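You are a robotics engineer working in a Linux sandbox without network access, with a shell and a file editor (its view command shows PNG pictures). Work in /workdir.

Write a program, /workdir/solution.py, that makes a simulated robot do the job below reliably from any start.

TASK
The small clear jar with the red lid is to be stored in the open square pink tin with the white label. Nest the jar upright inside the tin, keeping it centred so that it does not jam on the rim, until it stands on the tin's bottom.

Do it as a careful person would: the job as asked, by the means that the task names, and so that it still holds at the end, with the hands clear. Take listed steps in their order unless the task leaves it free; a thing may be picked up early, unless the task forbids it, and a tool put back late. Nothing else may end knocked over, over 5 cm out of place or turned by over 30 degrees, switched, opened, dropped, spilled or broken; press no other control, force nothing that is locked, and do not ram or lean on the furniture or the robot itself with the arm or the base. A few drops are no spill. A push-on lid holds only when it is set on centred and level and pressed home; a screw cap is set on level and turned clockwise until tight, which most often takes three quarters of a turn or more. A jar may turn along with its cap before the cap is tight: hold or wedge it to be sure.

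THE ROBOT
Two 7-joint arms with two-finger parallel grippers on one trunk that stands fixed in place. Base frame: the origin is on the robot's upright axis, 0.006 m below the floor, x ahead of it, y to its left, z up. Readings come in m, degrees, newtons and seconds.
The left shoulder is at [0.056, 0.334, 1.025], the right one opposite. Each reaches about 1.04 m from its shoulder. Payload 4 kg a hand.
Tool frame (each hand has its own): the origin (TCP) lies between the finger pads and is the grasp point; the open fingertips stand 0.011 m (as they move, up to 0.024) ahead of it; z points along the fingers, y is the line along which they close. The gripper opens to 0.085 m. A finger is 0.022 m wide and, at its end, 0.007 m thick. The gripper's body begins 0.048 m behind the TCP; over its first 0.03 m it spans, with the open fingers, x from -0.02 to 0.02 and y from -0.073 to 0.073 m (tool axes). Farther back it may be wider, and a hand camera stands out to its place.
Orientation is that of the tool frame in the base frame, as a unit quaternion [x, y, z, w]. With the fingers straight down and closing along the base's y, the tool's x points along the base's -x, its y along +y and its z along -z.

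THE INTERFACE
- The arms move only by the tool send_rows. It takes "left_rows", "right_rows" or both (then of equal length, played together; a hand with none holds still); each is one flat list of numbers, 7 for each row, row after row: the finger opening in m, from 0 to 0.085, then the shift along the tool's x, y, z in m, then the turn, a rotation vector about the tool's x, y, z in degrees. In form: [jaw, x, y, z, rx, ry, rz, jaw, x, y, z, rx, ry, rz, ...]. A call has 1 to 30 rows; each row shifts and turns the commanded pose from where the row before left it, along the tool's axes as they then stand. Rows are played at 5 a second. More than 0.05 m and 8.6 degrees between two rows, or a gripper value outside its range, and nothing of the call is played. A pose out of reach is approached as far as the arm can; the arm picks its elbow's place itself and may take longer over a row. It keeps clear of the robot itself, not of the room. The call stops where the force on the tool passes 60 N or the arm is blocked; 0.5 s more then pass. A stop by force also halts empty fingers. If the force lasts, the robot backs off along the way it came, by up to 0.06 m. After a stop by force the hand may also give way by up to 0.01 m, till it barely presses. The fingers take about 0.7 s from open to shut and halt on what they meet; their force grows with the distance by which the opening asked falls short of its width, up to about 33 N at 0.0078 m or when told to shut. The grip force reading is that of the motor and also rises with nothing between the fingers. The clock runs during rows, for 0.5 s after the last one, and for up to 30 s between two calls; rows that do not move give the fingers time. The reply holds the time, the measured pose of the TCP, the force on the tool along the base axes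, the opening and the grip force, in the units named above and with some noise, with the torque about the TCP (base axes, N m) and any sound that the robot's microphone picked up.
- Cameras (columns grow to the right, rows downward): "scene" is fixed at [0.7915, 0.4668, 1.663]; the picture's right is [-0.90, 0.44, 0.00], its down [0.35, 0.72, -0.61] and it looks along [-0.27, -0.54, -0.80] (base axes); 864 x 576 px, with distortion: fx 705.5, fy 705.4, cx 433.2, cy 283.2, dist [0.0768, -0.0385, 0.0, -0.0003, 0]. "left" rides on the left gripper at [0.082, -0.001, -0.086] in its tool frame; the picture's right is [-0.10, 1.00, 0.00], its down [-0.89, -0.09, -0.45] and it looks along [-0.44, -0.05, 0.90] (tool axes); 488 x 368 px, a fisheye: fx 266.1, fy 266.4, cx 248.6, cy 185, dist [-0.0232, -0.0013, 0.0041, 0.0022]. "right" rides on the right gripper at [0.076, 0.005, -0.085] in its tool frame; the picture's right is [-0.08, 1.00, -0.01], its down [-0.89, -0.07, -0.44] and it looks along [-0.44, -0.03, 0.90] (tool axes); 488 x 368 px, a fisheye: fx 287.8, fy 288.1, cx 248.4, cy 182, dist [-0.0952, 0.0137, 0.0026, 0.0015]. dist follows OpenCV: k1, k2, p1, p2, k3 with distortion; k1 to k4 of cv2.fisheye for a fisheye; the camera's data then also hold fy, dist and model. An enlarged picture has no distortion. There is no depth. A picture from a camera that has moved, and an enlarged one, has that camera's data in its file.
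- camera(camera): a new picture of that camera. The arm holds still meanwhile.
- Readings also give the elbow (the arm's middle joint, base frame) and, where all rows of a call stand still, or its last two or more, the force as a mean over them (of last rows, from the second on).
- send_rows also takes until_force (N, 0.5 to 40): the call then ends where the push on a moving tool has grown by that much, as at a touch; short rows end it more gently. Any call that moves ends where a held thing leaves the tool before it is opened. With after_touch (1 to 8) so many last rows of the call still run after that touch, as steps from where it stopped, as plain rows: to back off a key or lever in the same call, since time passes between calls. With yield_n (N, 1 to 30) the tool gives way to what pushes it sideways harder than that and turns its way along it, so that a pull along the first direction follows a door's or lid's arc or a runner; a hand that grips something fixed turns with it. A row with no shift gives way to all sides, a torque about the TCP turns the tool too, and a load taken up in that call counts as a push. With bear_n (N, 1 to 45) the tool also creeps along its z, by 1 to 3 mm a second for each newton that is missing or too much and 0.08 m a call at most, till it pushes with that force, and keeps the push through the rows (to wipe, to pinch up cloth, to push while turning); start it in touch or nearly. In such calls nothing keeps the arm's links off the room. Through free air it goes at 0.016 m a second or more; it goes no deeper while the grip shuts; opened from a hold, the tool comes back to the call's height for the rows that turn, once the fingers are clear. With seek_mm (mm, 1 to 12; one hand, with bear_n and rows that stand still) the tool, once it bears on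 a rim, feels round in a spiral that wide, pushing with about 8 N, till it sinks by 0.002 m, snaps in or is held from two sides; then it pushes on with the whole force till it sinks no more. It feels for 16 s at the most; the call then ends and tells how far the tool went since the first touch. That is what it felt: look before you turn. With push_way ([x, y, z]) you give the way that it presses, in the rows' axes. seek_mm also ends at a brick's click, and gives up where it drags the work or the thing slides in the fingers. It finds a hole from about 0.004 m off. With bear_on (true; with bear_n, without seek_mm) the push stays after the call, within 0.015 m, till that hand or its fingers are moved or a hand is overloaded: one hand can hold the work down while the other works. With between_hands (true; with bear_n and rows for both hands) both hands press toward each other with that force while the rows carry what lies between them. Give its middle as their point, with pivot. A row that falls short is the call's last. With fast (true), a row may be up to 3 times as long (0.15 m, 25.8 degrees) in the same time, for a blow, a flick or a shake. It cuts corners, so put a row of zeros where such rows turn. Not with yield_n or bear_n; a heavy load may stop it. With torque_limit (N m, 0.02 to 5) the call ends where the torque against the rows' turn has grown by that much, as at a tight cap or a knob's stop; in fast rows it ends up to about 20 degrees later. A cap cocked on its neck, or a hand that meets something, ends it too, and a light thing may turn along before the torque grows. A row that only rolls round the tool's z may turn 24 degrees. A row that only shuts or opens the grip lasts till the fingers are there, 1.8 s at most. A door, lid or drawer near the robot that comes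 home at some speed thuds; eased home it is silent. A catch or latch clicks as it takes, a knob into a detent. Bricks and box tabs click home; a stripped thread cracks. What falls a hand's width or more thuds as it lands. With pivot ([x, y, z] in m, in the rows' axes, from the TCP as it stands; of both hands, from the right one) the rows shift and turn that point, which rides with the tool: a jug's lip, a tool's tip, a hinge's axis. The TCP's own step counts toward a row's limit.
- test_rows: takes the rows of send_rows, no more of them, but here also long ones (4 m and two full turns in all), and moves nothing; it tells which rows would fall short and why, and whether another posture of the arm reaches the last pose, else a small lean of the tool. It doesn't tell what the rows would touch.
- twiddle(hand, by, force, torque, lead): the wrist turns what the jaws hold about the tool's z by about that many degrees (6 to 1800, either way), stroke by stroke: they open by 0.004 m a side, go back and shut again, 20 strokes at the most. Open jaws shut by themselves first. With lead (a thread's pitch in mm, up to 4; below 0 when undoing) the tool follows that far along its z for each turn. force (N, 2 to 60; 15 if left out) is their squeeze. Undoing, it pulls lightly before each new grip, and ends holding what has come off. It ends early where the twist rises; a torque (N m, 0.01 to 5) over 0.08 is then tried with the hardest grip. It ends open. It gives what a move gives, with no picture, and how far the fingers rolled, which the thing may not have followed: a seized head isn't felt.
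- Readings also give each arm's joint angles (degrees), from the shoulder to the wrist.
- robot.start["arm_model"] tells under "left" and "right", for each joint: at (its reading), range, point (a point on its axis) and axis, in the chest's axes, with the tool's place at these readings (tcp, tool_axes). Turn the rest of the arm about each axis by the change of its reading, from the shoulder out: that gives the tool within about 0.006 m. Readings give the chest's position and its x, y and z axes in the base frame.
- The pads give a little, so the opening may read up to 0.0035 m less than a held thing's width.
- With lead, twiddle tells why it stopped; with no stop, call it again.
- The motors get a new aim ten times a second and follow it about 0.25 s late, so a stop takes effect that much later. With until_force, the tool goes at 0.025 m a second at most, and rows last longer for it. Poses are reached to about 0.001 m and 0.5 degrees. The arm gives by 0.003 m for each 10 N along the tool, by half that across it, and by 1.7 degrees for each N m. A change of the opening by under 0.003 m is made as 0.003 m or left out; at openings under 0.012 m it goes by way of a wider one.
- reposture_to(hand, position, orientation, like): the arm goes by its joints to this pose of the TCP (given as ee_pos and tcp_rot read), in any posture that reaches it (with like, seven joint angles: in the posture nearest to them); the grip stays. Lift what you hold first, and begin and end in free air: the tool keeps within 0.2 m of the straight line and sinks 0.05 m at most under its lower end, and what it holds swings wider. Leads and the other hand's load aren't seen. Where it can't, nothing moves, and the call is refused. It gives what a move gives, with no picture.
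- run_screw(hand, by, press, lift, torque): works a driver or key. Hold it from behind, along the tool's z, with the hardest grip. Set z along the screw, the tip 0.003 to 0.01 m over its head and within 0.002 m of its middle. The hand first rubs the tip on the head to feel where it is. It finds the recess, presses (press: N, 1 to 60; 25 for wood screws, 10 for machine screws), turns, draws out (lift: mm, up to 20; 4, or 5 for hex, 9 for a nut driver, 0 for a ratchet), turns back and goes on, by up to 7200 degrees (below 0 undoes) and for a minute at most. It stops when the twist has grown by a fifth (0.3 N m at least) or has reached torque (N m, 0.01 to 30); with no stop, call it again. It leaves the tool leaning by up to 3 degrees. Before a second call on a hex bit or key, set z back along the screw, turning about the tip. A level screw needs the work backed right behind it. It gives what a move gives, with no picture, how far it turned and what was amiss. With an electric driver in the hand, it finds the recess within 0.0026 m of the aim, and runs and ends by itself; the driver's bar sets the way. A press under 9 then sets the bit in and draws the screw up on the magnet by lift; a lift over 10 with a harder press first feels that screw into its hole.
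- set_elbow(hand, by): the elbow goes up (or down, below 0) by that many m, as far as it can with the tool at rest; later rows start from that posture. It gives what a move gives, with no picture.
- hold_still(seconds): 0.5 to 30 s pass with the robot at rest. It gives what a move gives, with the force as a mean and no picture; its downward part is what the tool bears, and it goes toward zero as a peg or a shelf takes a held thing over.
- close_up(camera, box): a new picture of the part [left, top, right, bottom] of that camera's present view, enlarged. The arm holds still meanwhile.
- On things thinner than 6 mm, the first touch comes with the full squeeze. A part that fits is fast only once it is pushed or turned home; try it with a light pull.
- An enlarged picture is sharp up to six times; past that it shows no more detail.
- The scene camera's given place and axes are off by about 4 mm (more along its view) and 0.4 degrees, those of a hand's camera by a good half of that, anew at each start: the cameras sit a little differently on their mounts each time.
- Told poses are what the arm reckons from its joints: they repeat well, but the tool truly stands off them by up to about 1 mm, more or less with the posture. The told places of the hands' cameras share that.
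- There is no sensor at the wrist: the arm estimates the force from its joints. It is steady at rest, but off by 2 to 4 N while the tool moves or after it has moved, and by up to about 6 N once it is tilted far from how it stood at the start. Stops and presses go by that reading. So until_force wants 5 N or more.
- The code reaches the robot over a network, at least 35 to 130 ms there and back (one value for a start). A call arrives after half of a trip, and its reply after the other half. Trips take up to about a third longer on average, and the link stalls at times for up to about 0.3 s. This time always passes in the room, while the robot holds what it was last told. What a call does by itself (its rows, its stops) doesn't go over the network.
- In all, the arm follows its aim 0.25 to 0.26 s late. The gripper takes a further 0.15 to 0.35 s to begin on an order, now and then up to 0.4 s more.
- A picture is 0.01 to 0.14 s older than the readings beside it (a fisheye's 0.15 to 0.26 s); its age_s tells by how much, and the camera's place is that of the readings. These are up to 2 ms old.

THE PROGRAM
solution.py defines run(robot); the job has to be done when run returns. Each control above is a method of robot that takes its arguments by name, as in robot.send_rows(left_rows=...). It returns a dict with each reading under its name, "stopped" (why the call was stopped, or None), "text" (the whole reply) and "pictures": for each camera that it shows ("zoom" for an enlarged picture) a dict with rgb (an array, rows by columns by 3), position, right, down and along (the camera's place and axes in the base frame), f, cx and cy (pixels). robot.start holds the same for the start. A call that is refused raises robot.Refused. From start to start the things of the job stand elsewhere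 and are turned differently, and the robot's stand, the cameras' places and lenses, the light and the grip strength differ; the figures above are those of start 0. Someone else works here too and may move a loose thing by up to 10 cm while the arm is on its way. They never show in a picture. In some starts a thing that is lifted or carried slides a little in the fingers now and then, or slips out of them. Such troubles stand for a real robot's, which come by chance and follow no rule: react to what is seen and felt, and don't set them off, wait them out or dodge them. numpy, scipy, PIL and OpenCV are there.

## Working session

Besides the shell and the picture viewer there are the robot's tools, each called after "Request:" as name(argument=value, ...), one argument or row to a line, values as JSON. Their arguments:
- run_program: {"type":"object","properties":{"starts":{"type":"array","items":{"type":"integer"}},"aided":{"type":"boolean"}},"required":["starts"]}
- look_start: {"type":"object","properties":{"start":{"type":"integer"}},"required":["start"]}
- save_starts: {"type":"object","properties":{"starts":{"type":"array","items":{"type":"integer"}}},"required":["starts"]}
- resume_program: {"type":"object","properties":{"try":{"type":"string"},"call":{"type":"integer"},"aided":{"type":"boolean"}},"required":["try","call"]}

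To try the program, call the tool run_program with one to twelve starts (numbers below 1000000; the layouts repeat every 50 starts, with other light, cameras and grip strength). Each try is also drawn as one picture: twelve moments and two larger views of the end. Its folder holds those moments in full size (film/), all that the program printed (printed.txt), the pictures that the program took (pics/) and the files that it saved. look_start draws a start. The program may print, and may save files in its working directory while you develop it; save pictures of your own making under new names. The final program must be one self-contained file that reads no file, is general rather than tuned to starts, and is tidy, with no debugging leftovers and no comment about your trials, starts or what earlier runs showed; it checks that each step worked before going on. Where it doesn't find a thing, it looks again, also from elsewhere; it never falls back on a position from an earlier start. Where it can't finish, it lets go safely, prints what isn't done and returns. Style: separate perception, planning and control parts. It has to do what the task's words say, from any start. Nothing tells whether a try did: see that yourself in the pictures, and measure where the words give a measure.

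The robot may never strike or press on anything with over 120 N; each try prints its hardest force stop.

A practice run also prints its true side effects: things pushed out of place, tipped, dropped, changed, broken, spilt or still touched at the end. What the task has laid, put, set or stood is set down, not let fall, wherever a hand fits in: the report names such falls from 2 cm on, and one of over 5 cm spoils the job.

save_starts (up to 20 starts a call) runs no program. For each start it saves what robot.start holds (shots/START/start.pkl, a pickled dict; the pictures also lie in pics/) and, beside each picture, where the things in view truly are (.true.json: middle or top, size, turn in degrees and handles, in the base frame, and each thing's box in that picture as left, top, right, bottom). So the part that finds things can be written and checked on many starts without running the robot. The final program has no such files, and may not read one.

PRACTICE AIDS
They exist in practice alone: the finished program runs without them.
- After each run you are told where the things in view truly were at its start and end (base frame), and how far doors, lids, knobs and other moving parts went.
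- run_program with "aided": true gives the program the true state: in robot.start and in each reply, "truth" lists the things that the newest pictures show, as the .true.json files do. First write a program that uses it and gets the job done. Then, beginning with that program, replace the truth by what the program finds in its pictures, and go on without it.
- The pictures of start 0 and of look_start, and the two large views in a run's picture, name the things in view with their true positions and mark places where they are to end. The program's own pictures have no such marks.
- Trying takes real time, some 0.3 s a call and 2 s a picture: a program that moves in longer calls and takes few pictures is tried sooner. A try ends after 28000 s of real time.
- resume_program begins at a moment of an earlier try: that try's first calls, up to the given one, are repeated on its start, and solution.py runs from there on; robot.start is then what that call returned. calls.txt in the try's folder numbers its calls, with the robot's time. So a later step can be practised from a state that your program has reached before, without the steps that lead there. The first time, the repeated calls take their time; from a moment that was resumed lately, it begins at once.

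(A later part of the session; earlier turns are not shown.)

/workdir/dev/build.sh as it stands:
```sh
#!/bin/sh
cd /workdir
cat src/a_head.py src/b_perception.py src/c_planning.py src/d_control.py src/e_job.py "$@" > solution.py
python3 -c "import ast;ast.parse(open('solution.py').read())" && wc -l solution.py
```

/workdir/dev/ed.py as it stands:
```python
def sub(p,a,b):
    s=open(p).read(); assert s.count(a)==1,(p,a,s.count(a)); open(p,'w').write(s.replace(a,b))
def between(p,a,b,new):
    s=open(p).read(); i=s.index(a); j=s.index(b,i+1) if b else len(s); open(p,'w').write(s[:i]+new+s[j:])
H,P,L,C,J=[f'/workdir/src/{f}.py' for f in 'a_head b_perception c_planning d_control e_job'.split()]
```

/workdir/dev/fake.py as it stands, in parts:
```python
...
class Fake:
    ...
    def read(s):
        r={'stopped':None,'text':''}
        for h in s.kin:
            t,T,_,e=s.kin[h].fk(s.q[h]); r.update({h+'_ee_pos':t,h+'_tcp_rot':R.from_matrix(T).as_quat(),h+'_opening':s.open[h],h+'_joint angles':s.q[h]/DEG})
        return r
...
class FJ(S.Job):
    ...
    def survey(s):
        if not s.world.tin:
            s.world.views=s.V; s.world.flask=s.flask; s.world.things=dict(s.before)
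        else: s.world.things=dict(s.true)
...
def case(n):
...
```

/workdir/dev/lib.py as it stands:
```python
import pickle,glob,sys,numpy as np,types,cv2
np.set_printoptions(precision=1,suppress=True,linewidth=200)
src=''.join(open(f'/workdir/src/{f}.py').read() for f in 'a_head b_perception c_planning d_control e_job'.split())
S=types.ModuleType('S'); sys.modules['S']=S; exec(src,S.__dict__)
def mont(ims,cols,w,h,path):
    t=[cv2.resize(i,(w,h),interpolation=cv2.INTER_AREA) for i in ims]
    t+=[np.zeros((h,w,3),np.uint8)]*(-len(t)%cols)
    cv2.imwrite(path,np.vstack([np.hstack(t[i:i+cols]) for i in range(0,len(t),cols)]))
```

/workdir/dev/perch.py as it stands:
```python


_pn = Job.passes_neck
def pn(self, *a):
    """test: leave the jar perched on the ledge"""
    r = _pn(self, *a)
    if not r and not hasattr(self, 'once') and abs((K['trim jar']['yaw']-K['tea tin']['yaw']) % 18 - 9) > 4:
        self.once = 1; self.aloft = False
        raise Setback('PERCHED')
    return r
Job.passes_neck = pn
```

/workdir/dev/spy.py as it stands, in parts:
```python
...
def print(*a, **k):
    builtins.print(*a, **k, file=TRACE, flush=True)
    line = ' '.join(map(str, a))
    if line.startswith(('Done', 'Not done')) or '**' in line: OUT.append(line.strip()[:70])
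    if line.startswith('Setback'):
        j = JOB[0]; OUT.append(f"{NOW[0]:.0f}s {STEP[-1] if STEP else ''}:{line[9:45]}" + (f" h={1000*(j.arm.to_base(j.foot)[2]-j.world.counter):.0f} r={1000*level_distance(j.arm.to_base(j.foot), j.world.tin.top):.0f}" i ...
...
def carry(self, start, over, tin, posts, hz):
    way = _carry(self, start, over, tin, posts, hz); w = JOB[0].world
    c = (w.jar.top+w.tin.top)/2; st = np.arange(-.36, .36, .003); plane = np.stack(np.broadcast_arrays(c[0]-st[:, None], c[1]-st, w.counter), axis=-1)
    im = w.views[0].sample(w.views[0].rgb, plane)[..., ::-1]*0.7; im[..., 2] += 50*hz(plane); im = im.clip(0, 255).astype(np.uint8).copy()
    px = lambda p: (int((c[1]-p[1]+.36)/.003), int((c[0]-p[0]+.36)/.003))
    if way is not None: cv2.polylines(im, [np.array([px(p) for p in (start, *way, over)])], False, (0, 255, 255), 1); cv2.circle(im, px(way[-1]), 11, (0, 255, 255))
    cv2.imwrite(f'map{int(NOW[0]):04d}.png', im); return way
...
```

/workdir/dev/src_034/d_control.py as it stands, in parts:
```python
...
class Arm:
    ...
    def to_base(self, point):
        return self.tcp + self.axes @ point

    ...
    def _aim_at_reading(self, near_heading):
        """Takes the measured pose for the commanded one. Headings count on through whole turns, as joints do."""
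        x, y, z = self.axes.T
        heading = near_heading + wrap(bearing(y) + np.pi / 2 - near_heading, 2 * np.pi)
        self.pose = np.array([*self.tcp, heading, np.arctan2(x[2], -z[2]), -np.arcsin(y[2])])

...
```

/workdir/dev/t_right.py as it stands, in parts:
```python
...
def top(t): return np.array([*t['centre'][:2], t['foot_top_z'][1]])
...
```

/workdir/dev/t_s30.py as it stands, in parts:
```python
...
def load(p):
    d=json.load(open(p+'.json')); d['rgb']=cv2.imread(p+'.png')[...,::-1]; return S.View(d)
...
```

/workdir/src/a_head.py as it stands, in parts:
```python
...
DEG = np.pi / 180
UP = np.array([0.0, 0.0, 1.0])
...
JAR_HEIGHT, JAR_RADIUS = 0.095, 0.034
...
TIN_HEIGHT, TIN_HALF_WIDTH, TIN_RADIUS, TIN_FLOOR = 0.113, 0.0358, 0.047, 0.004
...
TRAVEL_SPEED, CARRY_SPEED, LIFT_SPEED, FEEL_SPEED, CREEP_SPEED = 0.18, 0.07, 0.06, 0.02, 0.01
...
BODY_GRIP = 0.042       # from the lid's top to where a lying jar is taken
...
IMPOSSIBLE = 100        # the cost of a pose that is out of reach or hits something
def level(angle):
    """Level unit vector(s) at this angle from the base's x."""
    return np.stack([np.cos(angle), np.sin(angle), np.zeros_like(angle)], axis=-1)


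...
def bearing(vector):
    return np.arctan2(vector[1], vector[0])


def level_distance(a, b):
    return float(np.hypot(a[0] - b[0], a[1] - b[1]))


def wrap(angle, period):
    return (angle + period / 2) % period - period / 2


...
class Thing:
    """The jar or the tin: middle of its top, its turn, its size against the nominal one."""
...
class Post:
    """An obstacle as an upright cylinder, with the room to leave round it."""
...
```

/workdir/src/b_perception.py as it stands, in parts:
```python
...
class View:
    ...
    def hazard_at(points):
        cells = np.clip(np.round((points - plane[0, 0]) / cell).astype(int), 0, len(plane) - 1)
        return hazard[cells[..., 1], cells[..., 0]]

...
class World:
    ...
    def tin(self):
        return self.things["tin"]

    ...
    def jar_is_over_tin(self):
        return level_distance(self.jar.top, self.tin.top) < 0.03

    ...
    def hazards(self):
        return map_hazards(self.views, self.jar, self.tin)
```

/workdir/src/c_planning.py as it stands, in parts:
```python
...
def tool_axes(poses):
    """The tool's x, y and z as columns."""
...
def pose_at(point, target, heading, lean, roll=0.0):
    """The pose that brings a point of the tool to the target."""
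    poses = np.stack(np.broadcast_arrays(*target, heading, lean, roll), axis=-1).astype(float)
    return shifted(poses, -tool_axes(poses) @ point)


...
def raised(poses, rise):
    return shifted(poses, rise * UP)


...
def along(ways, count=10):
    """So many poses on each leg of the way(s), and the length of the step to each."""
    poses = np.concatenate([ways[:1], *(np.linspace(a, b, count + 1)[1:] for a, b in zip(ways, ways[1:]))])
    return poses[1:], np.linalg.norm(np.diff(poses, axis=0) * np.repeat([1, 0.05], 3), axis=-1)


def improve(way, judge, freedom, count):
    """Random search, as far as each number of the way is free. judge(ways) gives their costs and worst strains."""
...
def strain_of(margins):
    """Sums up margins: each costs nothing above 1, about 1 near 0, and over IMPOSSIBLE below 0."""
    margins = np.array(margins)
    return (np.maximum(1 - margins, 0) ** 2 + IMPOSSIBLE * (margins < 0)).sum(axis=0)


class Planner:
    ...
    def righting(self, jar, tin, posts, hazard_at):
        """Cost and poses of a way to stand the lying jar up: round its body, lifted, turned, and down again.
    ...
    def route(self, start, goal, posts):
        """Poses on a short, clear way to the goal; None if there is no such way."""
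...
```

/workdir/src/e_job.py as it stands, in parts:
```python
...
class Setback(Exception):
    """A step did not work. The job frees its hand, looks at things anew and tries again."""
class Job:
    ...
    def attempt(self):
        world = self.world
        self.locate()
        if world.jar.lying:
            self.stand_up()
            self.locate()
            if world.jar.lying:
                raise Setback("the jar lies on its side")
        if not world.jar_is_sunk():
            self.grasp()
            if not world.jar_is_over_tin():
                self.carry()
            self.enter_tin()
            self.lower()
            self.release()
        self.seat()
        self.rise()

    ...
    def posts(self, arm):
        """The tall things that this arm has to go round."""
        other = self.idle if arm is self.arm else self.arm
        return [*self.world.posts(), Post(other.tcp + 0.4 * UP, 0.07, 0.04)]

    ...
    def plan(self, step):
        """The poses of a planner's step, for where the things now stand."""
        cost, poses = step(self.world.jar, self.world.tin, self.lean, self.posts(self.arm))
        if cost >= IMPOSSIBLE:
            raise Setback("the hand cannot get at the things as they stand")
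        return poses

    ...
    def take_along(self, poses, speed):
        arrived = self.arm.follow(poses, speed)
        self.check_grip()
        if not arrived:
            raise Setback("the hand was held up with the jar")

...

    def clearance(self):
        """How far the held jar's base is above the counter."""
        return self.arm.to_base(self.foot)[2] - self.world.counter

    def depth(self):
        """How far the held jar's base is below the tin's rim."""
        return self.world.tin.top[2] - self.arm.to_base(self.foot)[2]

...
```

View /workdir/runs/047_start383/film.png

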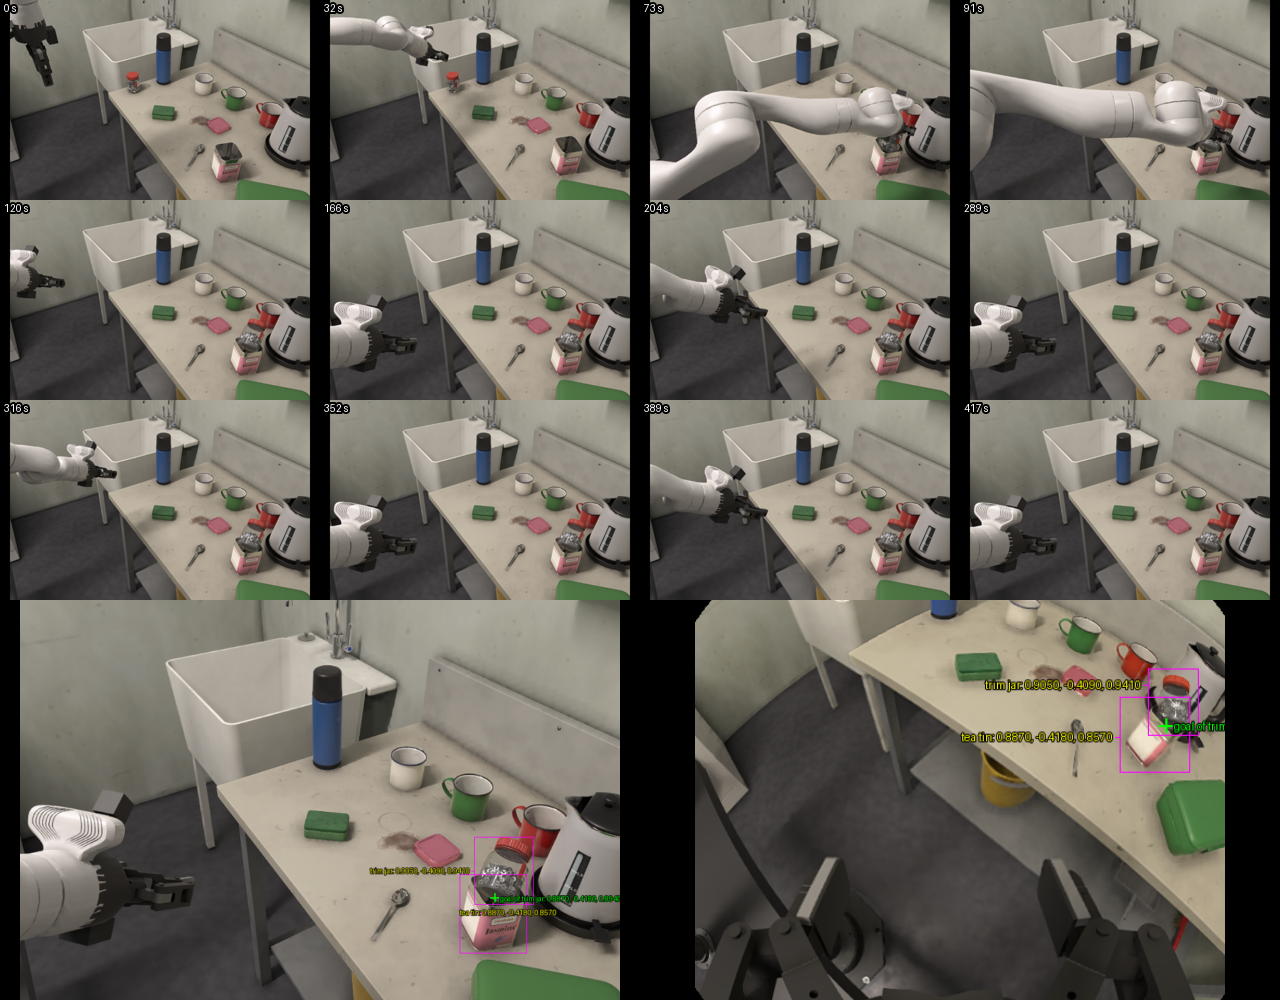

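```bash
cd /workdir && python3 - <<'E'
import glob,re,collections
n=0; ev=[]
for f in sorted(glob.glob('runs/0*/printed.txt')):
    t=open(f).read(); r=f.split('/')[1]
    if ' h=' not in t and r<'023': continue
    n+=1
    for m in re.finditer(r'(\d+)s (\w*):([^|]*?) h=(-?\d+) r=(\d+)',t):
        if 'PERCH' not in t: ev.append((r,int(m[1]),m[2],m[3][:28],int(m[4]),int(m[5]),'Done' if '| Done' in t else 'FAIL'))
print(n,len(ev))
for e in ev:
    if e[4]>52 or e[5]<40: print(e)
E
```

```text
158 102
('017_start17', 61, 'lower', 'the jar sticks on its way do', 89, 6, 'FAIL')
('019_start19', 55, 'carry', 'the hand was held up with th', 127, 103, 'Done')
('019_start19', 145, 'enter_tin', "the jar catches on the tin's", 110, 1, 'Done')
('019_start19', 270, 'enter_tin', "the jar catches on the tin's", 110, 1, 'Done')
('020_start71', 82, 'enter_tin', "the jar catches on the tin's", 106, 0, 'Done')
('020_start71', 255, 'enter_tin', "the jar catches on the tin's", 106, 2, 'Done')
('021_start1', 107, 'enter_tin', "the jar catches on the tin's", 103, 2, 'FAIL')
('021_start17', 113, 'enter_tin', "the jar catches on the tin's", 105, 1, 'Done')
('021_start7', 113, 'enter_tin', "the jar catches on the tin's", 111, 2, 'Done')
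('022_start10', 100, 'enter_tin', "the jar catches on the tin's", 109, 1, 'Done')
('022_start6', 110, 'enter_tin', "the jar catches on the tin's", 110, 2, 'Done')
('023_start102', 64, 'lower', 'the fingers did not meet the', 29, 1, 'Done')
('024_start151', 110, 'carry', 'the jar is not in the finger', 130, 100, 'Done')
('024_start152', 52, 'lid_in_hand', 'the lid is not where it belo', 130, 1, 'FAIL')
('024_start161', 52, 'lid_in_hand', 'the lid is not where it belo', 130, 1, 'Done')
('026_start200', 78, 'lower', 'the jar is not in the finger', 45, 2, 'Done')
('030_start251', 106, 'stand_up', 'the jar is not in the finger', 92, 185, 'Done')
('030_start251', 165, 'stand_up', 'the jar is not in the finger', 80, 163, 'Done')
('030_start263', 136, 'stand_up', 'the jar is not in the finger', 85, 132, 'FAIL')
('034_start212', 104, 'carry', 'the jar is not in the finger', 120, 98, 'Done')
('044_start34', 68, '', 'staged hold-up.', 129, 53, 'FAIL')
('045_start34', 68, '', 'staged hold-up.', 129, 53, 'Done')
('047_start384', 133, 'carry', 'the jar is not in the finger', 103, 92, 'Done')
```

```bash
cd /workdir/dev && python - <<'E'
from ed import *
sub(J,'''            if not world.jar_is_over_tin():
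                self.carry()
''','''            if world.jar_is_over_tin():
                self.check_upright()
            else:
                self.carry()
''')
sub(J,'''    def clearance(self):
''','''    def check_upright(self):
        """A jar in the tin's mouth is askew if its lid is off the middle. It is lifted out, to be stood up first."""
        if level_distance(self.arm.to_base(self.foot), self.world.tin.top) > 0.004:
            self.take_along([raised(self.arm.pose, max(self.depth(), 0))], FEEL_SPEED)
            self.aloft = True
            raise Setback("the jar sits askew in the tin's mouth")

    def clearance(self):
''')
E
cd ..; sh dev/build.sh dev/spy.py dev/perch.py
```

```text
1468 solution.py
```

Request:
run_program(
  starts=[380,389,357,371,360,351,367,369,372,363],
  aided=true,
)

```text
start 380: the program ran to its end; ended at 110 s after 83 calls; force stops 0; side effects: none; picture: runs/048_start380/film.png
truly, at the start (base frame, m): trim jar middle [0.794, 0.215, 0.843], turned -44.0 degrees; tea tin middle [0.909, -0.027, 0.852], turned -82.0 degrees
truly, at the end (base frame, m): trim jar middle [0.909, -0.033, 0.847], turned -72.0 degrees; tea tin middle [0.909, -0.033, 0.852], turned -81.0 degrees; flask cup middle [0.979, 0.099, 1.027], turned -36.0 degrees; vacuum flask middle [0.979, 0.099, 0.922], turned -36.0 degrees; sponge middle [0.737, 0.066, 0.812]; enamel mug middle [1.074, 0.016, 0.835], turned 91.0 degrees; lid middle [0.95, -0.236, 0.804], turned 12.0 degrees; enamel mug middle [1.154, 0.137, 0.835], turned -32.0 degrees; enamel mug middle [1.128, -0.196, 0.835], turned 122.0 degrees; teaspoon middle [0.783, -0.36, 0.802], turned 23.0 degrees
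** t=90.9 tea tin moved [-4. -4.  0.] since t=89.5 | Done: the jar stands upright on the tin's bottom.

start 389: the program ran to its end; ended at 320 s after 238 calls; force stops 0; side effects: jar tipped; picture: runs/048_start389/film.png
truly, at the start (base frame, m): trim jar middle [0.669, 0.046, 0.854], turned 6.0 degrees; tea tin middle [0.864, -0.051, 0.863], turned 14.0 degrees
truly, at the end (base frame, m): trim jar middle [0.821, 0.046, 0.84], turned 82.0 degrees; tea tin middle [0.864, -0.051, 0.863], turned 14.0 degrees
45s carry:the jar is not in the fingers. h=46 r=219 | 87s carry:the jar is not in the fingers. h=45 r=144 | 123s :the jar lies where no hand can stand | 162s :the jar lies where no hand can stand | 200s :the jar lies where no hand can stand | 239s :the jar lies where no hand can stand | 280s :the jar lies where no hand can stand | 318s :the jar lies where no hand can stand | Not done: the jar does not stand in the tin, as the jar lies where no

start 357: the program ran to its end; ended at 216 s after 163 calls; force stops 0; side effects: none; picture: runs/048_start357/film.png
truly, at the start (base frame, m): trim jar middle [0.769, 0.286, 0.849], turned 171.0 degrees; tea tin middle [0.824, 0.062, 0.858], turned 170.0 degrees
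truly, at the end (base frame, m): trim jar middle [0.823, 0.061, 0.853], turned 143.0 degrees; tea tin middle [0.823, 0.061, 0.858], turned 170.0 degrees; flask cup middle [0.846, 0.204, 1.034], turned 2.0 degrees; vacuum flask middle [0.846, 0.204, 0.928], turned 2.0 degrees; sponge middle [0.7, 0.183, 0.818]; lid middle [0.913, -0.164, 0.811], turned -31.0 degrees; enamel mug middle [1.054, 0.011, 0.842], turned 130.0 degrees; teaspoon middle [0.821, -0.269, 0.809], turned 50.0 degrees; enamel mug middle [1.132, 0.163, 0.842], turned 80.0 degrees
82s enter_tin:PERCHED. h=107 r=0 | 115s :the jar sits askew in the tin's mout h=111 r=10 | Done: the jar stands upright on the tin's bottom.

start 371: the program ran to its end; ended at 129 s after 109 calls; force stops 0; side effects: none; picture: runs/048_start371/film.png
truly, at the start (base frame, m): trim jar middle [0.362, 0.16, 0.854], turned -139.0 degrees; tea tin middle [0.49, -0.162, 0.863], turned 140.0 degrees; flask cup middle [0.518, 0.09, 1.038], turned -12.0 degrees; vacuum flask middle [0.518, 0.09, 0.933], turned -12.0 degrees; sponge middle [0.414, 0.025, 0.823]; teaspoon middle [0.386, -0.344, 0.814], turned -8.0 degrees
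truly, at the end (base frame, m): trim jar middle [0.489, -0.163, 0.858], turned 168.0 degrees; tea tin middle [0.489, -0.163, 0.863], turned 141.0 degrees; teaspoon middle [0.386, -0.344, 0.814], turned -8.0 degrees; lid middle [0.57, -0.319, 0.815], turned -49.0 degrees; sponge middle [0.414, 0.025, 0.823]; flask cup middle [0.518, 0.09, 1.038], turned -12.0 degrees; vacuum flask middle [0.518, 0.09, 0.933], turned -12.0 degrees; enamel mug middle [0.793, -0.226, 0.846], turned 117.0 degrees; enamel mug middle [0.799, -0.061, 0.846], turned 24.0 degrees
truly, parts that move: kettle lid turns from 0 (shut) to 82 (open) degrees: -0 at the start, -0 to -0 on the way, -0 at the end
46s carry:the jar is not in the fingers. h=45 r=347 | Done: the jar stands upright on the tin's bottom.

start 360: the program ran to its end; ended at 381 s after 338 calls; force stops 0; side effects: jar tipped; picture: runs/048_start360/film.png
truly, at the start (base frame, m): trim jar middle [0.567, 0.147, 0.838], turned -176.0 degrees; tea tin middle [0.795, -0.142, 0.847], turned 142.0 degrees; flask cup middle [0.618, 0.28, 1.023], turned 22.0 degrees; vacuum flask middle [0.618, 0.28, 0.917], turned 22.0 degrees; sponge middle [0.669, 0.033, 0.807]
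truly, at the end (base frame, m): trim jar middle [0.776, -0.145, 0.932], turned 133.0 degrees; tea tin middle [0.795, -0.143, 0.847], turned 142.0 degrees; flask cup middle [0.618, 0.28, 1.023], turned 22.0 degrees; sponge middle [0.669, 0.033, 0.807]; vacuum flask middle [0.618, 0.28, 0.917], turned 22.0 degrees
truly, parts that move: tap spout turns from 0 (shut) to 60 (open) degrees: 0 at the start, 0 to 0 on the way, 0 at the end; kettle lid turns from 0 (shut) to 82 (open) degrees: -0 at the start, -0 to -0 on the way, -0 at the end; kettle switch turns from 0 (shut) to 14 (open) degrees: 0 at the start, 0 to 0 on the way, 0 at the end; lunch box lid turns from 0 (shut) to 105 (open) degrees: -0 at the start, -0 to -0 on the way, -0 at the end
46s carry:the jar is not in the fingers. h=45 r=303 | 104s enter_tin:PERCHED. h=107 r=0 | 146s measure:the jar is not where it seemed to be | 185s measure:the tin is not where it seemed to be | 254s survey:no tin is to be seen. | 286s measure:the tin is not where it seemed to be | 331s survey:no tin is to be seen. | 378s survey:no tin is to be seen. | Not done: the jar does not stand in the tin, as no tin is to be seen.

start 351: the program ran to its end; ended at 79 s after 65 calls; force stops 0; side effects: none; picture: runs/048_start351/film.png
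truly, at the start (base frame, m): trim jar middle [0.813, -0.038, 0.838], turned 128.0 degrees; tea tin middle [0.656, -0.146, 0.847], turned -29.0 degrees
truly, at the end (base frame, m): trim jar middle [0.657, -0.147, 0.842], turned 123.0 degrees; tea tin middle [0.657, -0.147, 0.847], turned -30.0 degrees; teaspoon middle [0.756, -0.235, 0.798], turned 19.0 degrees; sponge middle [0.692, 0.11, 0.807]; lid middle [0.918, -0.148, 0.799], turned 64.0 degrees; flask cup middle [0.862, 0.192, 1.022], turned -52.0 degrees
truly, parts that move: kettle lid turns from 0 (shut) to 82 (open) degrees: -0 at the start, -0 to -0 on the way, -0 at the end; kettle switch turns from 0 (shut) to 14 (open) degrees: 0 at the start, 0 to 0 on the way, 0 at the end
Done: the jar stands upright on the tin's bottom.

start 367: the program ran to its end; ended at 232 s after 193 calls; force stops 0; side effects: none; picture: runs/048_start367/film.png
truly, at the start (base frame, m): trim jar middle [0.725, 0.254, 0.84], turned 151.0 degrees; tea tin middle [0.833, -0.034, 0.849], turned -179.0 degrees
truly, at the end (base frame, m): trim jar middle [0.832, -0.032, 0.844], turned 138.0 degrees; tea tin middle [0.832, -0.032, 0.849], turned -178.0 degrees; teaspoon middle [0.878, -0.198, 0.799], turned -17.0 degrees; lid middle [0.972, -0.127, 0.801], turned -25.0 degrees; sponge middle [0.795, 0.154, 0.809]; flask cup middle [0.971, 0.242, 1.024], turned -53.0 degrees; vacuum flask middle [0.971, 0.242, 0.919], turned -53.0 degrees
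truly, parts that move: lunch box lid turns from 0 (shut) to 105 (open) degrees: -0 at the start, -0 to -0 on the way, -0 at the end; kettle lid turns from 0 (shut) to 82 (open) degrees: -0 at the start, -0 to -0 on the way, -0 at the end; kettle switch turns from 0 (shut) to 14 (open) degrees: 0 at the start, 0 to 0 on the way, 0 at the end
** t=40.3 trim jar moved [43. 26.  0.] since t=38.0 | ** t=41.3 trim jar moved [18. 11.  0.] since t=40.3 | 84s enter_tin:PERCHED. h=107 r=1 | 113s :the jar sits askew in the tin's mout h=111 r=10 | Done: the jar stands upright on the tin's bottom.

start 369: the program ran to its end; ended at 350 s after 310 calls; force stops 0; side effects: none; picture: runs/048_start369/film.png
truly, at the start (base frame, m): trim jar middle [0.684, 0.16, 0.841], turned -85.0 degrees; tea tin middle [0.802, -0.133, 0.85], turned 145.0 degrees
truly, at the end (base frame, m): trim jar middle [0.808, -0.132, 0.945], turned -110.0 degrees; tea tin middle [0.803, -0.132, 0.85], turned 145.0 degrees
truly, parts that move: kettle lid turns from 0 (shut) to 82 (open) degrees: -0 at the start, -0 to -0 on the way, -0 at the end
69s enter_tin:PERCHED. h=108 r=1 | 98s measure:the tin is not where it seemed to be | 135s survey:no tin is to be seen. | 178s survey:no tin is to be seen. | 220s survey:no tin is to be seen. | 262s survey:no tin is to be seen. | 304s survey:no tin is to be seen. | 347s survey:no tin is to be seen. | Not done: the jar does not stand in the tin, as no tin is to be seen.

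start 372: the program ran to its end; ended at 189 s after 171 calls; force stops 0; side effects: none; picture: runs/048_start372/film.png
truly, at the start (base frame, m): trim jar middle [0.892, 0.114, 0.849], turned -107.0 degrees; tea tin middle [0.675, 0.055, 0.858], turned -107.0 degrees
truly, at the end (base frame, m): trim jar middle [0.676, 0.051, 0.853], turned 152.0 degrees; tea tin middle [0.677, 0.051, 0.858], turned -110.0 degrees; sponge middle [0.745, 0.248, 0.817]; flask cup middle [0.971, 0.224, 1.033], turned -27.0 degrees; vacuum flask middle [0.971, 0.224, 0.928], turned -27.0 degrees; lid middle [0.953, -0.113, 0.81], turned -23.0 degrees
61s enter_tin:PERCHED. h=108 r=1 | 90s :the jar sits askew in the tin's mout h=111 r=7 | Done: the jar stands upright on the tin's bottom.

start 363: the program ran to its end; ended at 133 s after 107 calls; force stops 0; side effects: none; picture: runs/048_start363/film.png
truly, at the start (base frame, m): trim jar middle [0.837, 0.178, 0.854], turned 168.0 degrees; tea tin middle [0.721, -0.06, 0.863], turned -129.0 degrees
truly, at the end (base frame, m): trim jar middle [0.721, -0.06, 0.858], turned -175.0 degrees; tea tin middle [0.721, -0.06, 0.863], turned -130.0 degrees; sponge middle [0.743, 0.074, 0.822]; teaspoon middle [0.694, -0.344, 0.813], turned -50.0 degrees; lid middle [0.918, -0.245, 0.815], turned 50.0 degrees; flask cup middle [0.964, 0.15, 1.038], turned -65.0 degrees; vacuum flask middle [0.964, 0.15, 0.933], turned -65.0 degrees
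54s carry:the jar is not in the fingers. h=44 r=265 | Done: the jar stands upright on the tin's bottom.
```

```bash
cd /workdir && sed -n '/PERCHED/,$p' runs/048_start369/trace.txt | head -14 | cut -c1-240; echo; sed -n '/PERCHED/,$p' runs/048_start360/trace.txt | head -20| cut -c1-240; echo; sed -n '/grasp/,$p' runs/048_start389/trace.txt | grep -v "fit " | head -30| cut -c1-240; ls runs/048_start389/*.png; cd dev; python - <<'E'
from lib import *
d='/workdir/runs/048_start389/'
L=pickle.load(open(d+'log.pkl','rb'))
ims=[cv2.imread(f) for f in sorted(glob.glob(d+'map*.png'))]
X=[(st['t'],k['camera'],r['pictures'][k['camera']]['rgb'],K) for n,k,r,st,K in L if n=='camera' and 87<st['t']<124]
print([(t,c) for t,c,_,_ in X]); print({k:(v['centre'],v.get('yaw'),v.get('tilt')) for k,v in X[-1][3].items()})
ims+=[X[0][2][...,::-1],X[-2][2][...,::-1]]
mont(ims,2,600,480,'/workdir/pics/s389.png')
E
```

```text
Setback: PERCHED.
   t=70.8 F=[-1.1, -1.7, -0.1] o=0.0573 stopped in row 4 (right hand): force
   t=72.0 F=[0.4, 0.6, 0.5] o=0.0573 stopped in row 3 (right hand): force
      felt at depth 5.1 true 5 off [0. 0.] jar-hand [-0.8  0.8] tin-est [0.4 0.7] tilt 1 0 relyaw 15 tinyaw 145.0 head 13.7 lean 27.0
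t=77.1 release 
t=80.6 survey jar err [  11.3   42.5 -108.8] s=0.9959 tilt 9 tin err [-0.3 -0.7  0.4] s=0.9966 yaw -0.1 flask [87.4 11.2] [0.873, 0.12, 1.026]
t=82.3 choose_arm right cost 103.7 park 55
t=85.3 fit tin err [ 0.2 -0.8  5.7] s=0.9966 yaw 0.2
t=89.4 fit FAILED
t=92.2 fit FAILED
t=94.9 fit FAILED
t=97.8 fit FAILED
Setback: the tin is not where it seemed to be.
Setback: no tin is to be seen.

Setback: PERCHED.
   t=105.6 F=[-0.8, 2.9, -0.7] o=0.0568 stopped in row 4 (right hand): force
   t=106.9 F=[-1.9, 0.9, -1.4] o=0.0568 stopped in row 4 (right hand): force
      felt at depth 6.9 true 6 off [-1.   0.1] jar-hand [0.3 0.2] tin-est [0.9 0.1] tilt 2 0 relyaw 16 tinyaw 142.0 head 6.8 lean 27.3
t=112.0 release 
t=115.4 survey jar err [-44.3  -5.4 -83.2] s=0.9989 tilt 47 tin err [ 0.1 -3.7  1.8] s=0.9936 yaw 2.0 flask [61.8 27.2] [0.618, 0.28, 1.023]
t=117.1 choose_arm right cost 0.0 park 55
t=120.2 fit FAILED
t=123.0 fit FAILED
t=125.9 fit FAILED
t=128.8 fit tin err [-1.8 -1.9  9.6] s=0.9936 yaw -0.1
t=132.5 fit FAILED
t=135.6 fit tin err [-1.  -1.   6.2] s=0.9936 yaw 0.2
t=135.6 measure tin err [-0.7 -1.   1.9] s=1.0164 yaw 0.2 cam 0.78 [ 3.7  2.4 -8.4]
t=139.2 fit jar err [-27.7  -4.5 -31.6] s=0.9989 tilt 47
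t=143.4 fit FAILED
Setback: the jar is not where it seemed to be.
t=158.2 survey jar err [197.4 292.8 -84. ] s=1.0000 tilt 47 tin err [-0.2 -3.5  1.9] s=1.0164 yaw 2.0 flask [61.8 28. ] [0.618, 0.28, 1.023]
      re-aim, tracking error [-0.4  0.2  0. ] q=[-11.4  -2.6  -9.7  81.7  -0.3 101.    1.7]
t=170.7 draw_in left [-11.4  -2.6  -9.7  81.7  -0.3 101.    1.7] 0

t=40.5 grasp 
   t=45.0 F=[-1.5, -0.7, -0.8] o=0.0464 stopped in row 4 (left hand): the held thing left the tool
Setback: the jar is not in the fingers.
t=50.3 release 
t=54.7 survey jar err [4.8 0.6 2.3] s=0.9938 tilt 0 tin err [ 3.9 -0.2  0.1] s=1.0098 yaw -2.0 flask [92.2  8. ] [0.919, 0.08, 1.038]
t=56.3 choose_arm left cost 1.1 park -55
t=62.3 measure tin err [ 0.  -1.2  0.4] s=1.0094 yaw -0.5 cam 0.82 [-1.4 -1.  -2.3]
t=69.9 measure jar err [-0.3 -1.1  1.2] s=0.9974 tilt 0 cam 0.82 [-1.4 -1.  -2.3]
t=80.6 grasp 
   t=87.1 F=[-0.2, 0.2, 1.2] o=0.0112 stopped in row 9 (left hand): the held thing left the tool
Setback: the jar is not in the fingers.
t=92.5 release 
t=96.9 survey jar err [ 45.4  -7.  -43.6] s=0.9974 tilt 90 tin err [ 4.  -0.2  0.4] s=1.0094 yaw -2.0 flask [91.4  8. ] [0.919, 0.08, 1.038]
t=98.5 choose_arm left cost 103.8 park -55
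t=105.0 measure tin err [ 0.  -1.3  0.3] s=1.0083 yaw -0.5 cam 0.82 [-1.4 -1.  -2.3]
t=112.0 measure jar err [ 46.5  -7.3 -46.2] s=0.9996 tilt 90 cam 0.82 [-1.4 -1.  -2.3]
      re-aim, tracking error [0.3 0.  0. ] q=[ -1.8  -2.2  -0.7  81.4   0.1 100.7   1.1]
t=122.9 draw_in right [ -1.8  -2.2  -0.7  81.4   0.1 100.7   1.1] -0
t=122.9 choose_arm right cost 107.6 park 55
Setback: the jar lies where no hand can stand it up.
t=126.5 survey jar err [ 46.5  -7.3 -46.2] s=0.9996 tilt 90 tin err [ 4.  -0.3  0.3] s=1.0083 yaw -2.0 flask [91.4  8. ] [0.919, 0.08, 1.038]
      re-aim, tracking error [0.  0.3 0.3] q=[  3.1  -2.9   3.9  82.    0.4 100.8   0.7]
t=135.2 draw_in left [  3.1  -2.9   3.9  82.    0.4 100.8   0.7] 0
t=135.2 choose_arm left cost 103.9 park -55
t=143.4 measure tin err [ 0.  -1.3  0.2] s=1.0096 yaw -0.5 cam 0.82 [-1.4 -1.  -2.3]
t=150.3 measure jar err [ 46.3  -7.4 -45.9] s=0.9997 tilt 90 cam 0.82 [-1.4 -1.  -2.3]
      re-aim, tracking error [-0.7 -0.1 -0.1] q=[ -1.9  -2.3  -0.3  81.5  -0.3 100.8   1.3]
t=161.5 draw_in right [ -1.9  -2.3  -0.3  81.5  -0.3 100.8   1.3] -0
t=161.5 choose_arm right cost 107.4 park 55
Setback: the jar lies where no hand can stand it up.
runs/048_start389/film.png
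runs/048_start389/map0040.png
runs/048_start389/map0080.png
[(94.5, 'scene'), (95.7, 'left'), (96.9, 'right'), (101.5, 'left'), (105.0, 'left'), (108.7, 'left'), (112.0, 'left')]
{'trim jar': ([0.821, 0.046, 0.84], 82.0, 90), 'tea tin': ([0.864, -0.051, 0.863], 14.0, 0), 'flask cup': ([0.919, 0.08, 1.038], -8.0, 0), 'vacuum flask': ([0.919, 0.08, 0.933], -8.0, 0), 'sponge': ([0.701, -0.051, 0.822], None, None), 'lid': ([0.904, -0.266, 0.815], 25.0, 0), 'enamel mug': ([1.156, 0.004, 0.846], -37.0, 0), 'teaspoon': ([0.778, -0.388, 0.813], -18.0, 0)}
```

View /workdir/pics/s389.png

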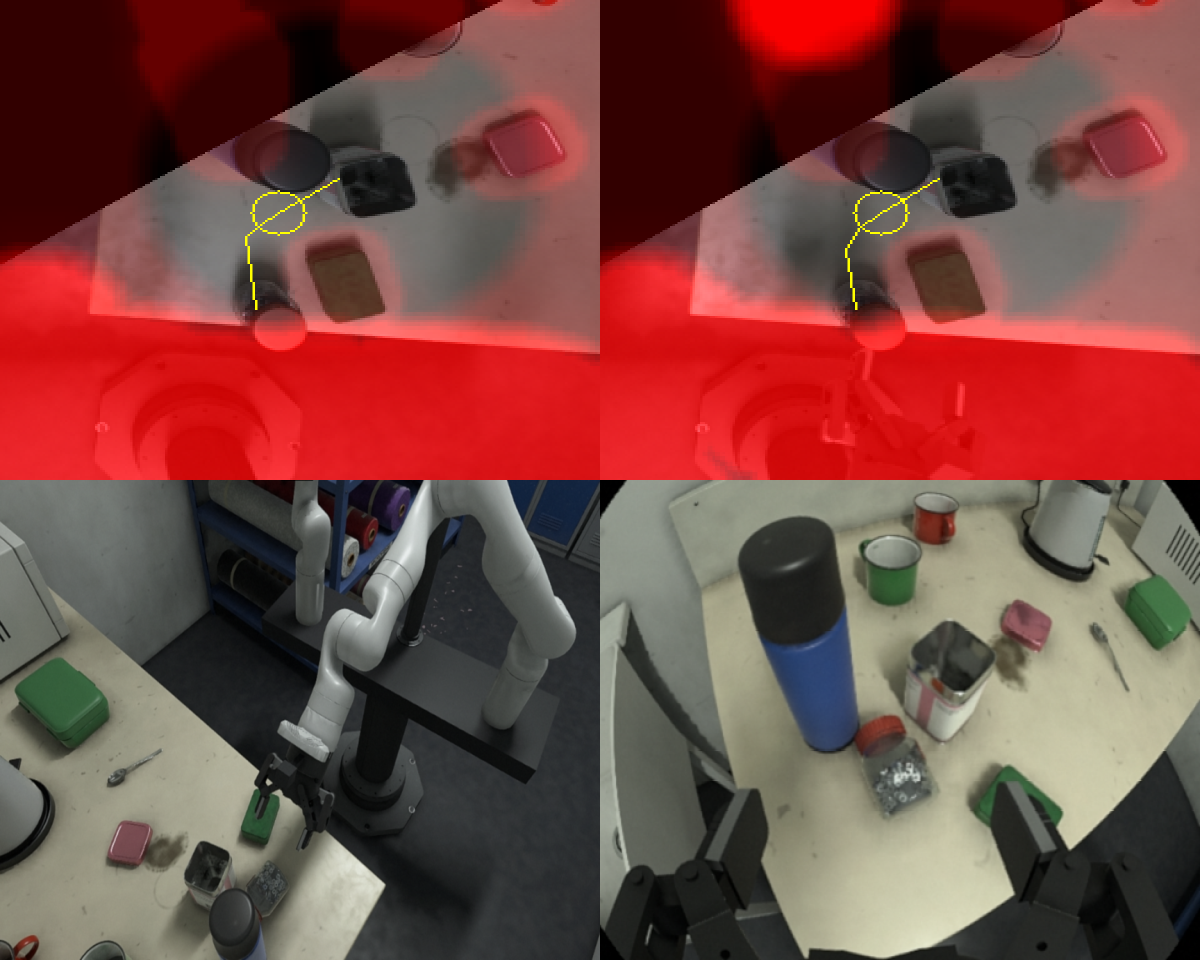

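```bash
cd /workdir/dev && cat t_right.py; rm -rf src_048; cp -r ../src src_048; python - <<'E'
from ed import *
between(L,'    def righting(','    def route(','''    def righting(self, jar, tin, posts, hazard_at):
        """Cost and poses of a way to stand the lying jar up or, failing that, to lay it handier first."""
        for pitch, penalty in ((90 * DEG, 0), (0, IMPOSSIBLE / 2)):
            plans = [self.turning(jar, tin, posts, hazard_at, pitch, sense) for sense in (1, -1)]
            strain, poses = min(plans, key=lambda plan: plan[0])
            if strain < IMPOSSIBLE:
                break
        return strain + penalty, poses

    def turning(self, jar, tin, posts, hazard_at, pitch, sense):
        """Strain and poses of a way to turn the lying jar: round its body, lifted, turned, and down again.

        The lid points along the hand's heading (sense 1) or against it (-1), and is raised by about the pitch;
        the jar settles the rest by itself. With no pitch, the jar is brought nearer, lid first.
        """
        def poses_of(grips):
            x, y, z, *angles = np.moveaxis(grips, -1, 0)
            pick, put = pose_at(np.array([0, 0, 0.009]), (x, y, z), *angles)
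            return np.stack([pick, raised(pick, 0.06), raised(put, 0.04), put])

        def judge(grips):
            poses, steps = along(poses_of(grips), 5)
            strains = self.strain(poses, [*posts, Post(tin.top, TIN_RADIUS, 0.03)], True)
            off_middle = np.abs(grips[..., 3:] - [outward, 22 * DEG, 0]) / ([140, 60, 22] * np.array(DEG))
            tilt = np.abs(sense * (grips[1, ..., 4] - grips[0, ..., 4]) - pitch) / (20 * DEG)
            strain = strains.max(axis=0) + strain_of(2 * (1 - np.array([*off_middle[0].T, *off_middle[1].T, tilt])))
            place, axis = grips[1, ..., :3], sense * level(grips[1, ..., 3])
            away = np.cos(pitch) * np.linalg.norm(place + 0.3 * axis - self.shoulder, axis=-1)
            spot = 10 * hazard_at(place) + steps.sum(axis=0) + 6 * away
            return strain + strains.mean(axis=0) + spot + 0.1 * tilt, strain

        outward = bearing(jar.top - self.shoulder)
        heading = outward + wrap(bearing(sense * jar.axis) - outward, 2 * np.pi)
        start = jar.top - BODY_GRIP * jar.axis
        end = start + np.sin(pitch) * (JAR_HEIGHT - BODY_GRIP - JAR_RADIUS) * UP
        grips = np.array([[*start, heading, 22 * DEG - sense * pitch / 2, 0],
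                          [*end, heading, 22 * DEG + sense * pitch / 2, 0]])
        grips, strain = improve(grips, judge, [[0, 0, 0, 0, 1.5, 1.5], [0.4, 0.4, 0, 6, 1.5, 0]], 1500)
        return strain, poses_of(grips)

''')
E
cat > t_right2.py <<'E'
from fake import *
def one(n):
    rob,j=case(n%50); rng=np.random.default_rng(n); w=j.world; j.survey(); w.counter=w.tin.top[2]-S.TIN_HEIGHT; hz=w.hazards(); J0=w.jar
    for _ in range(200):
        p=J0.top+rng.uniform(0,.8)*(w.tin.top-J0.top)+rng.normal(size=3)*.04; yaw=rng.uniform(0,2*np.pi); c=p+.06*S.level(yaw); c[2]=w.counter+.034
        if hz(p)<.3 and hz(c)<.9 and min(S.level_distance(c+k*S.level(yaw),o) for k in(-.02,.02) for o in(w.tin.top,w.flask))>.08: break
    else: return None
    jar=S.Thing(c+.0475*S.level(yaw),yaw,lying=True); out=[]
    for step in range(3):
        w.things['jar']=jar; hz=w.hazards()
        (cost,poses),a=min(((a.planner.righting(jar,w.tin,w.posts(),hz),a) for a in(j.arm,j.idle)),key=lambda e:e[0][0])
        out.append(f"{100*(jar.top-.0475*jar.axis)[:2]} yaw {S.wrap(jar.yaw/DEG,360):.0f} {a.hand[0]} {cost:.1f} lean {poses[0,4]/DEG:.0f}>{poses[3,4]/DEG:.0f} hz {hz(poses[3,:3]):.1f}")
        if cost<50 or cost>=100: break
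        A,B=S.tool_axes(poses[0]),S.tool_axes(poses[3]); ax=B@(jar.axis@A); top=poses[3,:3]+B@((jar.top-poses[0,:3])@A); top[2]=jar.top[2]; jar=S.Thing(top,S.bearing(ax),lying=True)
    return n,step,cost<50,out
if __name__=='__main__':
    Rr=[r for r in Pool(2).map(one,[n for n in eval(sys.argv[1]) if n%50<42],chunksize=2) if r]
    for n,step,ok,out in Rr:
        if step or not ok: print(n,ok,' | '.join(out))
    print(len(Rr),'direct',sum(r[1]==0 and r[2] for r in Rr),'in all',sum(r[2] for r in Rr))
E
time python t_right2.py "range(150)"
```

```text
from lib import *
import time
from multiprocessing import Pool
D=pickle.load(open('carries.pkl','rb'))
def top(t): return np.array([*t['centre'][:2], t['foot_top_z'][1]])
def one(i):
    o=D[i]; K=o['K']; start=pickle.load(open(f"../shots/{o['n']%50}/start.pkl",'rb')); rng=np.random.default_rng(i)
    w=S.World(); w.note_measured('tin',S.Thing(top(K['tea tin']),K['tea tin']['yaw']*S.DEG)); w.things['jar']=S.Thing(top(K['trim jar']))
    w.add_views([S.View(p) for p in o['views']]); hz=w.hazards()
    while True:
        a=rng.uniform(0,2*np.pi); c=np.array([*K['sponge']['centre'][:2],w.counter+.034])+.14*S.level(a)+rng.normal(size=3)*[.03,.03,0]
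        if hz(c)<.5 and S.level_distance(c,w.tin.top)>.095 and S.level_distance(c,K['flask cup']['centre'])>.095: break
    jar=S.Thing(c+.0475*S.level(a),a,lying=True); t0=time.process_time(); R=[]
    for h in('left','right'):
        P=S.Planner(start,h); cost,p=P.righting(jar,w.tin,w.posts(),hz); out=S.bearing(jar.top-P.shoulder)
        R.append((cost,f"{o['n']} {h[0]} d {S.level_distance(c,P.shoulder):.2f} phi {S.wrap(a-out,2*np.pi)/S.DEG:.0f} cost {cost:.1f} pick {np.round((p[0,3:]-[out,0,0])/S.DEG)} put {np.round((p[3,3:5]-[out,0])/S.DEG)} moved {100*S.level_distance(p[0],p[3]):.0f} hz {hz(p[3,:3]):.2f} tin {100*S.level_distance(c,w.tin.top):.0f} fl {100*S.level_distance(c,K['flask cup']['centre']):.0f}"))
    return min(R)+(time.process_time()-t0,)
if __name__=='__main__':
    R=sorted(Pool(2).map(one,range(len(D)))); print('\n'.join(r[1] for r in R[:40:3]+R[40:])); print(np.mean([r[0]<100 for r in R]),max(r[2] for r in R))
0 True [88.2 -0.5] yaw -23 l 52.2 lean 43>44 hz 0.0 | [82.8  9.1] yaw 29 l 4.4 lean 12>82 hz 0.0
4 True [ 86.1 -12.9] yaw -6 r 50.1 lean 45>48 hz 0.0 | [78.5 -9.3] yaw -43 r 2.4 lean 8>82 hz 0.0
13 False [88.2 -0.7] yaw -5 l 50.0 lean 42>52 hz 0.0 | [84.5  0.7] yaw -63 l 50.1 lean 54>55 hz 0.0 | [84.4  0.4] yaw -65 l 50.0 lean 54>55 hz 0.1
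15 True [85.  1.] yaw 7 l 50.5 lean 33>31 hz 0.1 | [66.6  2.9] yaw -110 l 0.2 lean -17>62 hz 0.0
18 False [86.1 15.4] yaw -11 l 50.0 lean 53>55 hz 0.1 | [90.7 10.6] yaw 19 l 50.1 lean 54>57 hz 0.1 | [88.2  1.4] yaw -57 l 50.0 lean 54>56 hz 0.1
28 True [77.3 -9.1] yaw 18 l 50.1 lean 49>52 hz 0.0 | [ 60.3 -11.2] yaw -114 l 0.6 lean -10>69 hz 0.0
30 True [85.8  7.2] yaw -78 l 51.6 lean 48>43 hz 0.0 | [71.2 -3.3] yaw -92 r 0.6 lean -18>62 hz 0.1
35 True [87.3  8.9] yaw 43 r 50.1 lean 53>46 hz 0.0 | [64.7 -3.7] yaw -59 r 0.6 lean -7>71 hz 0.0
61 False [66.  -6.6] yaw -113 r 154.1 lean 18>17 hz 0.0
63 False [89.6  6.2] yaw 72 r 52.6 lean 54>49 hz 0.0 | [86.4  4. ] yaw -1 l 50.0 lean 45>45 hz 0.1 | [86.4  7. ] yaw 16 l 50.0 lean 47>45 hz 0.1
66 True [84.2  1.1] yaw 89 r 51.7 lean 42>40 hz 0.0 | [ 79.4 -18.3] yaw -53 r 1.2 lean 0>77 hz 0.0
73 True [78.2  1.9] yaw 12 l 50.5 lean 31>33 hz 0.0 | [67.8  6.1] yaw -109 l 1.1 lean -0>77 hz 0.1
76 True [85.8 -0.8] yaw 28 r 50.0 lean 48>48 hz 0.0 | [71.4 -8.3] yaw -54 r 1.4 lean 4>81 hz 0.0
79 True [69.4  7.5] yaw -37 r 50.1 lean 45>45 hz 0.0 | [65.8  7.2] yaw -36 r 2.3 lean 7>82 hz 0.0
81 True [90.8  5.7] yaw 16 r 51.1 lean 53>50 hz 0.0 | [ 70.5 -12.1] yaw -64 r 0.3 lean -13>66 hz 0.0
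82 True [ 89.9 -26.3] yaw 38 r 50.0 lean 48>48 hz 0.0 | [ 86.8 -26.9] yaw 54 r 3.1 lean 10>82 hz 0.0
91 True [ 85.3 -20.2] yaw 13 r 50.9 lean 28>20 hz 0.1 | [ 64.2 -38.5] yaw 134 r 0.2 lean 62>-18 hz 0.0
100 False [87.7  2.8] yaw 47 r 153.5 lean 34>44 hz 0.0
106 True [85.3 24.3] yaw 25 l 50.0 lean 39>49 hz 0.0 | [82.7 21.1] yaw 48 l 2.1 lean 7>82 hz 0.0
107 False [92.7  7.5] yaw -16 l 156.2 lean 43>39 hz 0.0
111 False [83.8  2.5] yaw 30 r 50.7 lean 37>47 hz 0.1 | [84.2  2.5] yaw -9 l 50.6 lean 39>45 hz 0.0 | [82.9  0.8] yaw -49 l 50.5 lean 53>52 hz 0.1
117 False [85.4  5.8] yaw 29 l 152.8 lean 18>30 hz 0.2
118 False [78.6 -1.5] yaw -169 r 152.3 lean 52>51 hz 1.0
122 True [85.   5.6] yaw -27 l 50.1 lean 43>49 hz 0.1 | [77.8 13.8] yaw -82 l 1.6 lean 6>82 hz 0.0
126 True [ 78.7 -15.7] yaw -79 l 50.6 lean 57>56 hz 0.1 | [72.1 -4.4] yaw -92 r 1.4 lean -2>75 hz 0.0
131 True [90.6 -4.2] yaw 29 r 50.0 lean 51>52 hz 0.0 | [ 69.6 -10.7] yaw -61 r 0.3 lean -14>65 hz 0.0
132 True [ 87.6 -41.5] yaw -59 r 50.5 lean 35>27 hz 0.0 | [ 64.8 -47.4] yaw -124 r 0.2 lean 61>-18 hz 0.0
133 False [ 75.6 -34.3] yaw -145 r 153.0 lean 46>47 hz 0.2
141 False [ 77.  -22.3] yaw -106 r 151.9 lean 55>54 hz 0.0
126 direct 97 in all 115
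real	4m12.580s
user	7m8.990s
sys	1m4.560s
```

```bash
cd /workdir && grep -n " 9[0-6]\.[0-9] s" runs/048_start389/calls.txt | tr '\n' ';'; cat > dev/fresh.py <<'E'
_init = Job.__init__
def init(self, robot):
    _init(self, robot); robot.start['pictures'] = robot.camera(camera='scene')['pictures']
    for a in (self.arm, self.idle): a._aim_at_reading(a.direction)
Job.__init__ = init
E
sed -n '1,/^traced(.stand_up/p' dev/lay.py > dev/lay_trace.py; sh dev/build.sh dev/spy.py dev/fresh.py dev/lay_trace.py
```

```text
77:77 90.3 s send_rows;78:78 92.5 s send_rows;79:79 93.3 s send_rows;80:80 94.5 s send_rows;81:81 94.6 s camera;82:82 95.7 s hold_still;83:83 95.8 s camera;84:84 96.9 s hold_still;85:85 96.9 s camera;1483 solution.py
```

Request:
resume_program(
  try="048_start389",
  call=80,
  aided=true,
)

```text
start 389: the program ran to its end; ended at 526 s after 330 calls; force stops 0; side effects: none; picture: runs/049_start389/film.png
truly, at the start (base frame, m): trim jar middle [0.669, 0.046, 0.854], turned 6.0 degrees; tea tin middle [0.864, -0.051, 0.863], turned 14.0 degrees
truly, at the end (base frame, m): trim jar middle [0.862, -0.053, 0.858], turned -158.0 degrees; tea tin middle [0.863, -0.053, 0.863], turned 13.0 degrees; flask cup middle [0.919, 0.08, 1.038], turned -8.0 degrees; vacuum flask middle [0.919, 0.08, 0.933], turned -8.0 degrees; sponge middle [0.701, -0.051, 0.822]; lid middle [0.904, -0.266, 0.815], turned 25.0 degrees; enamel mug middle [1.093, -0.11, 0.846], turned 13.0 degrees; enamel mug middle [1.156, 0.004, 0.846], turned -37.0 degrees; teaspoon middle [0.778, -0.388, 0.813], turned -18.0 degrees
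STOOD 90 | 192s :the jar lies on its side. | 239s stand_up:the jar is not in the fingers. h=76 r=202 | STOOD 90 | 341s :the jar lies on its side. | STOOD 0 | 430s carry:the jar is not in the fingers. h=45 r=203 | Done: the jar stands upright on the tin's bottom.
```

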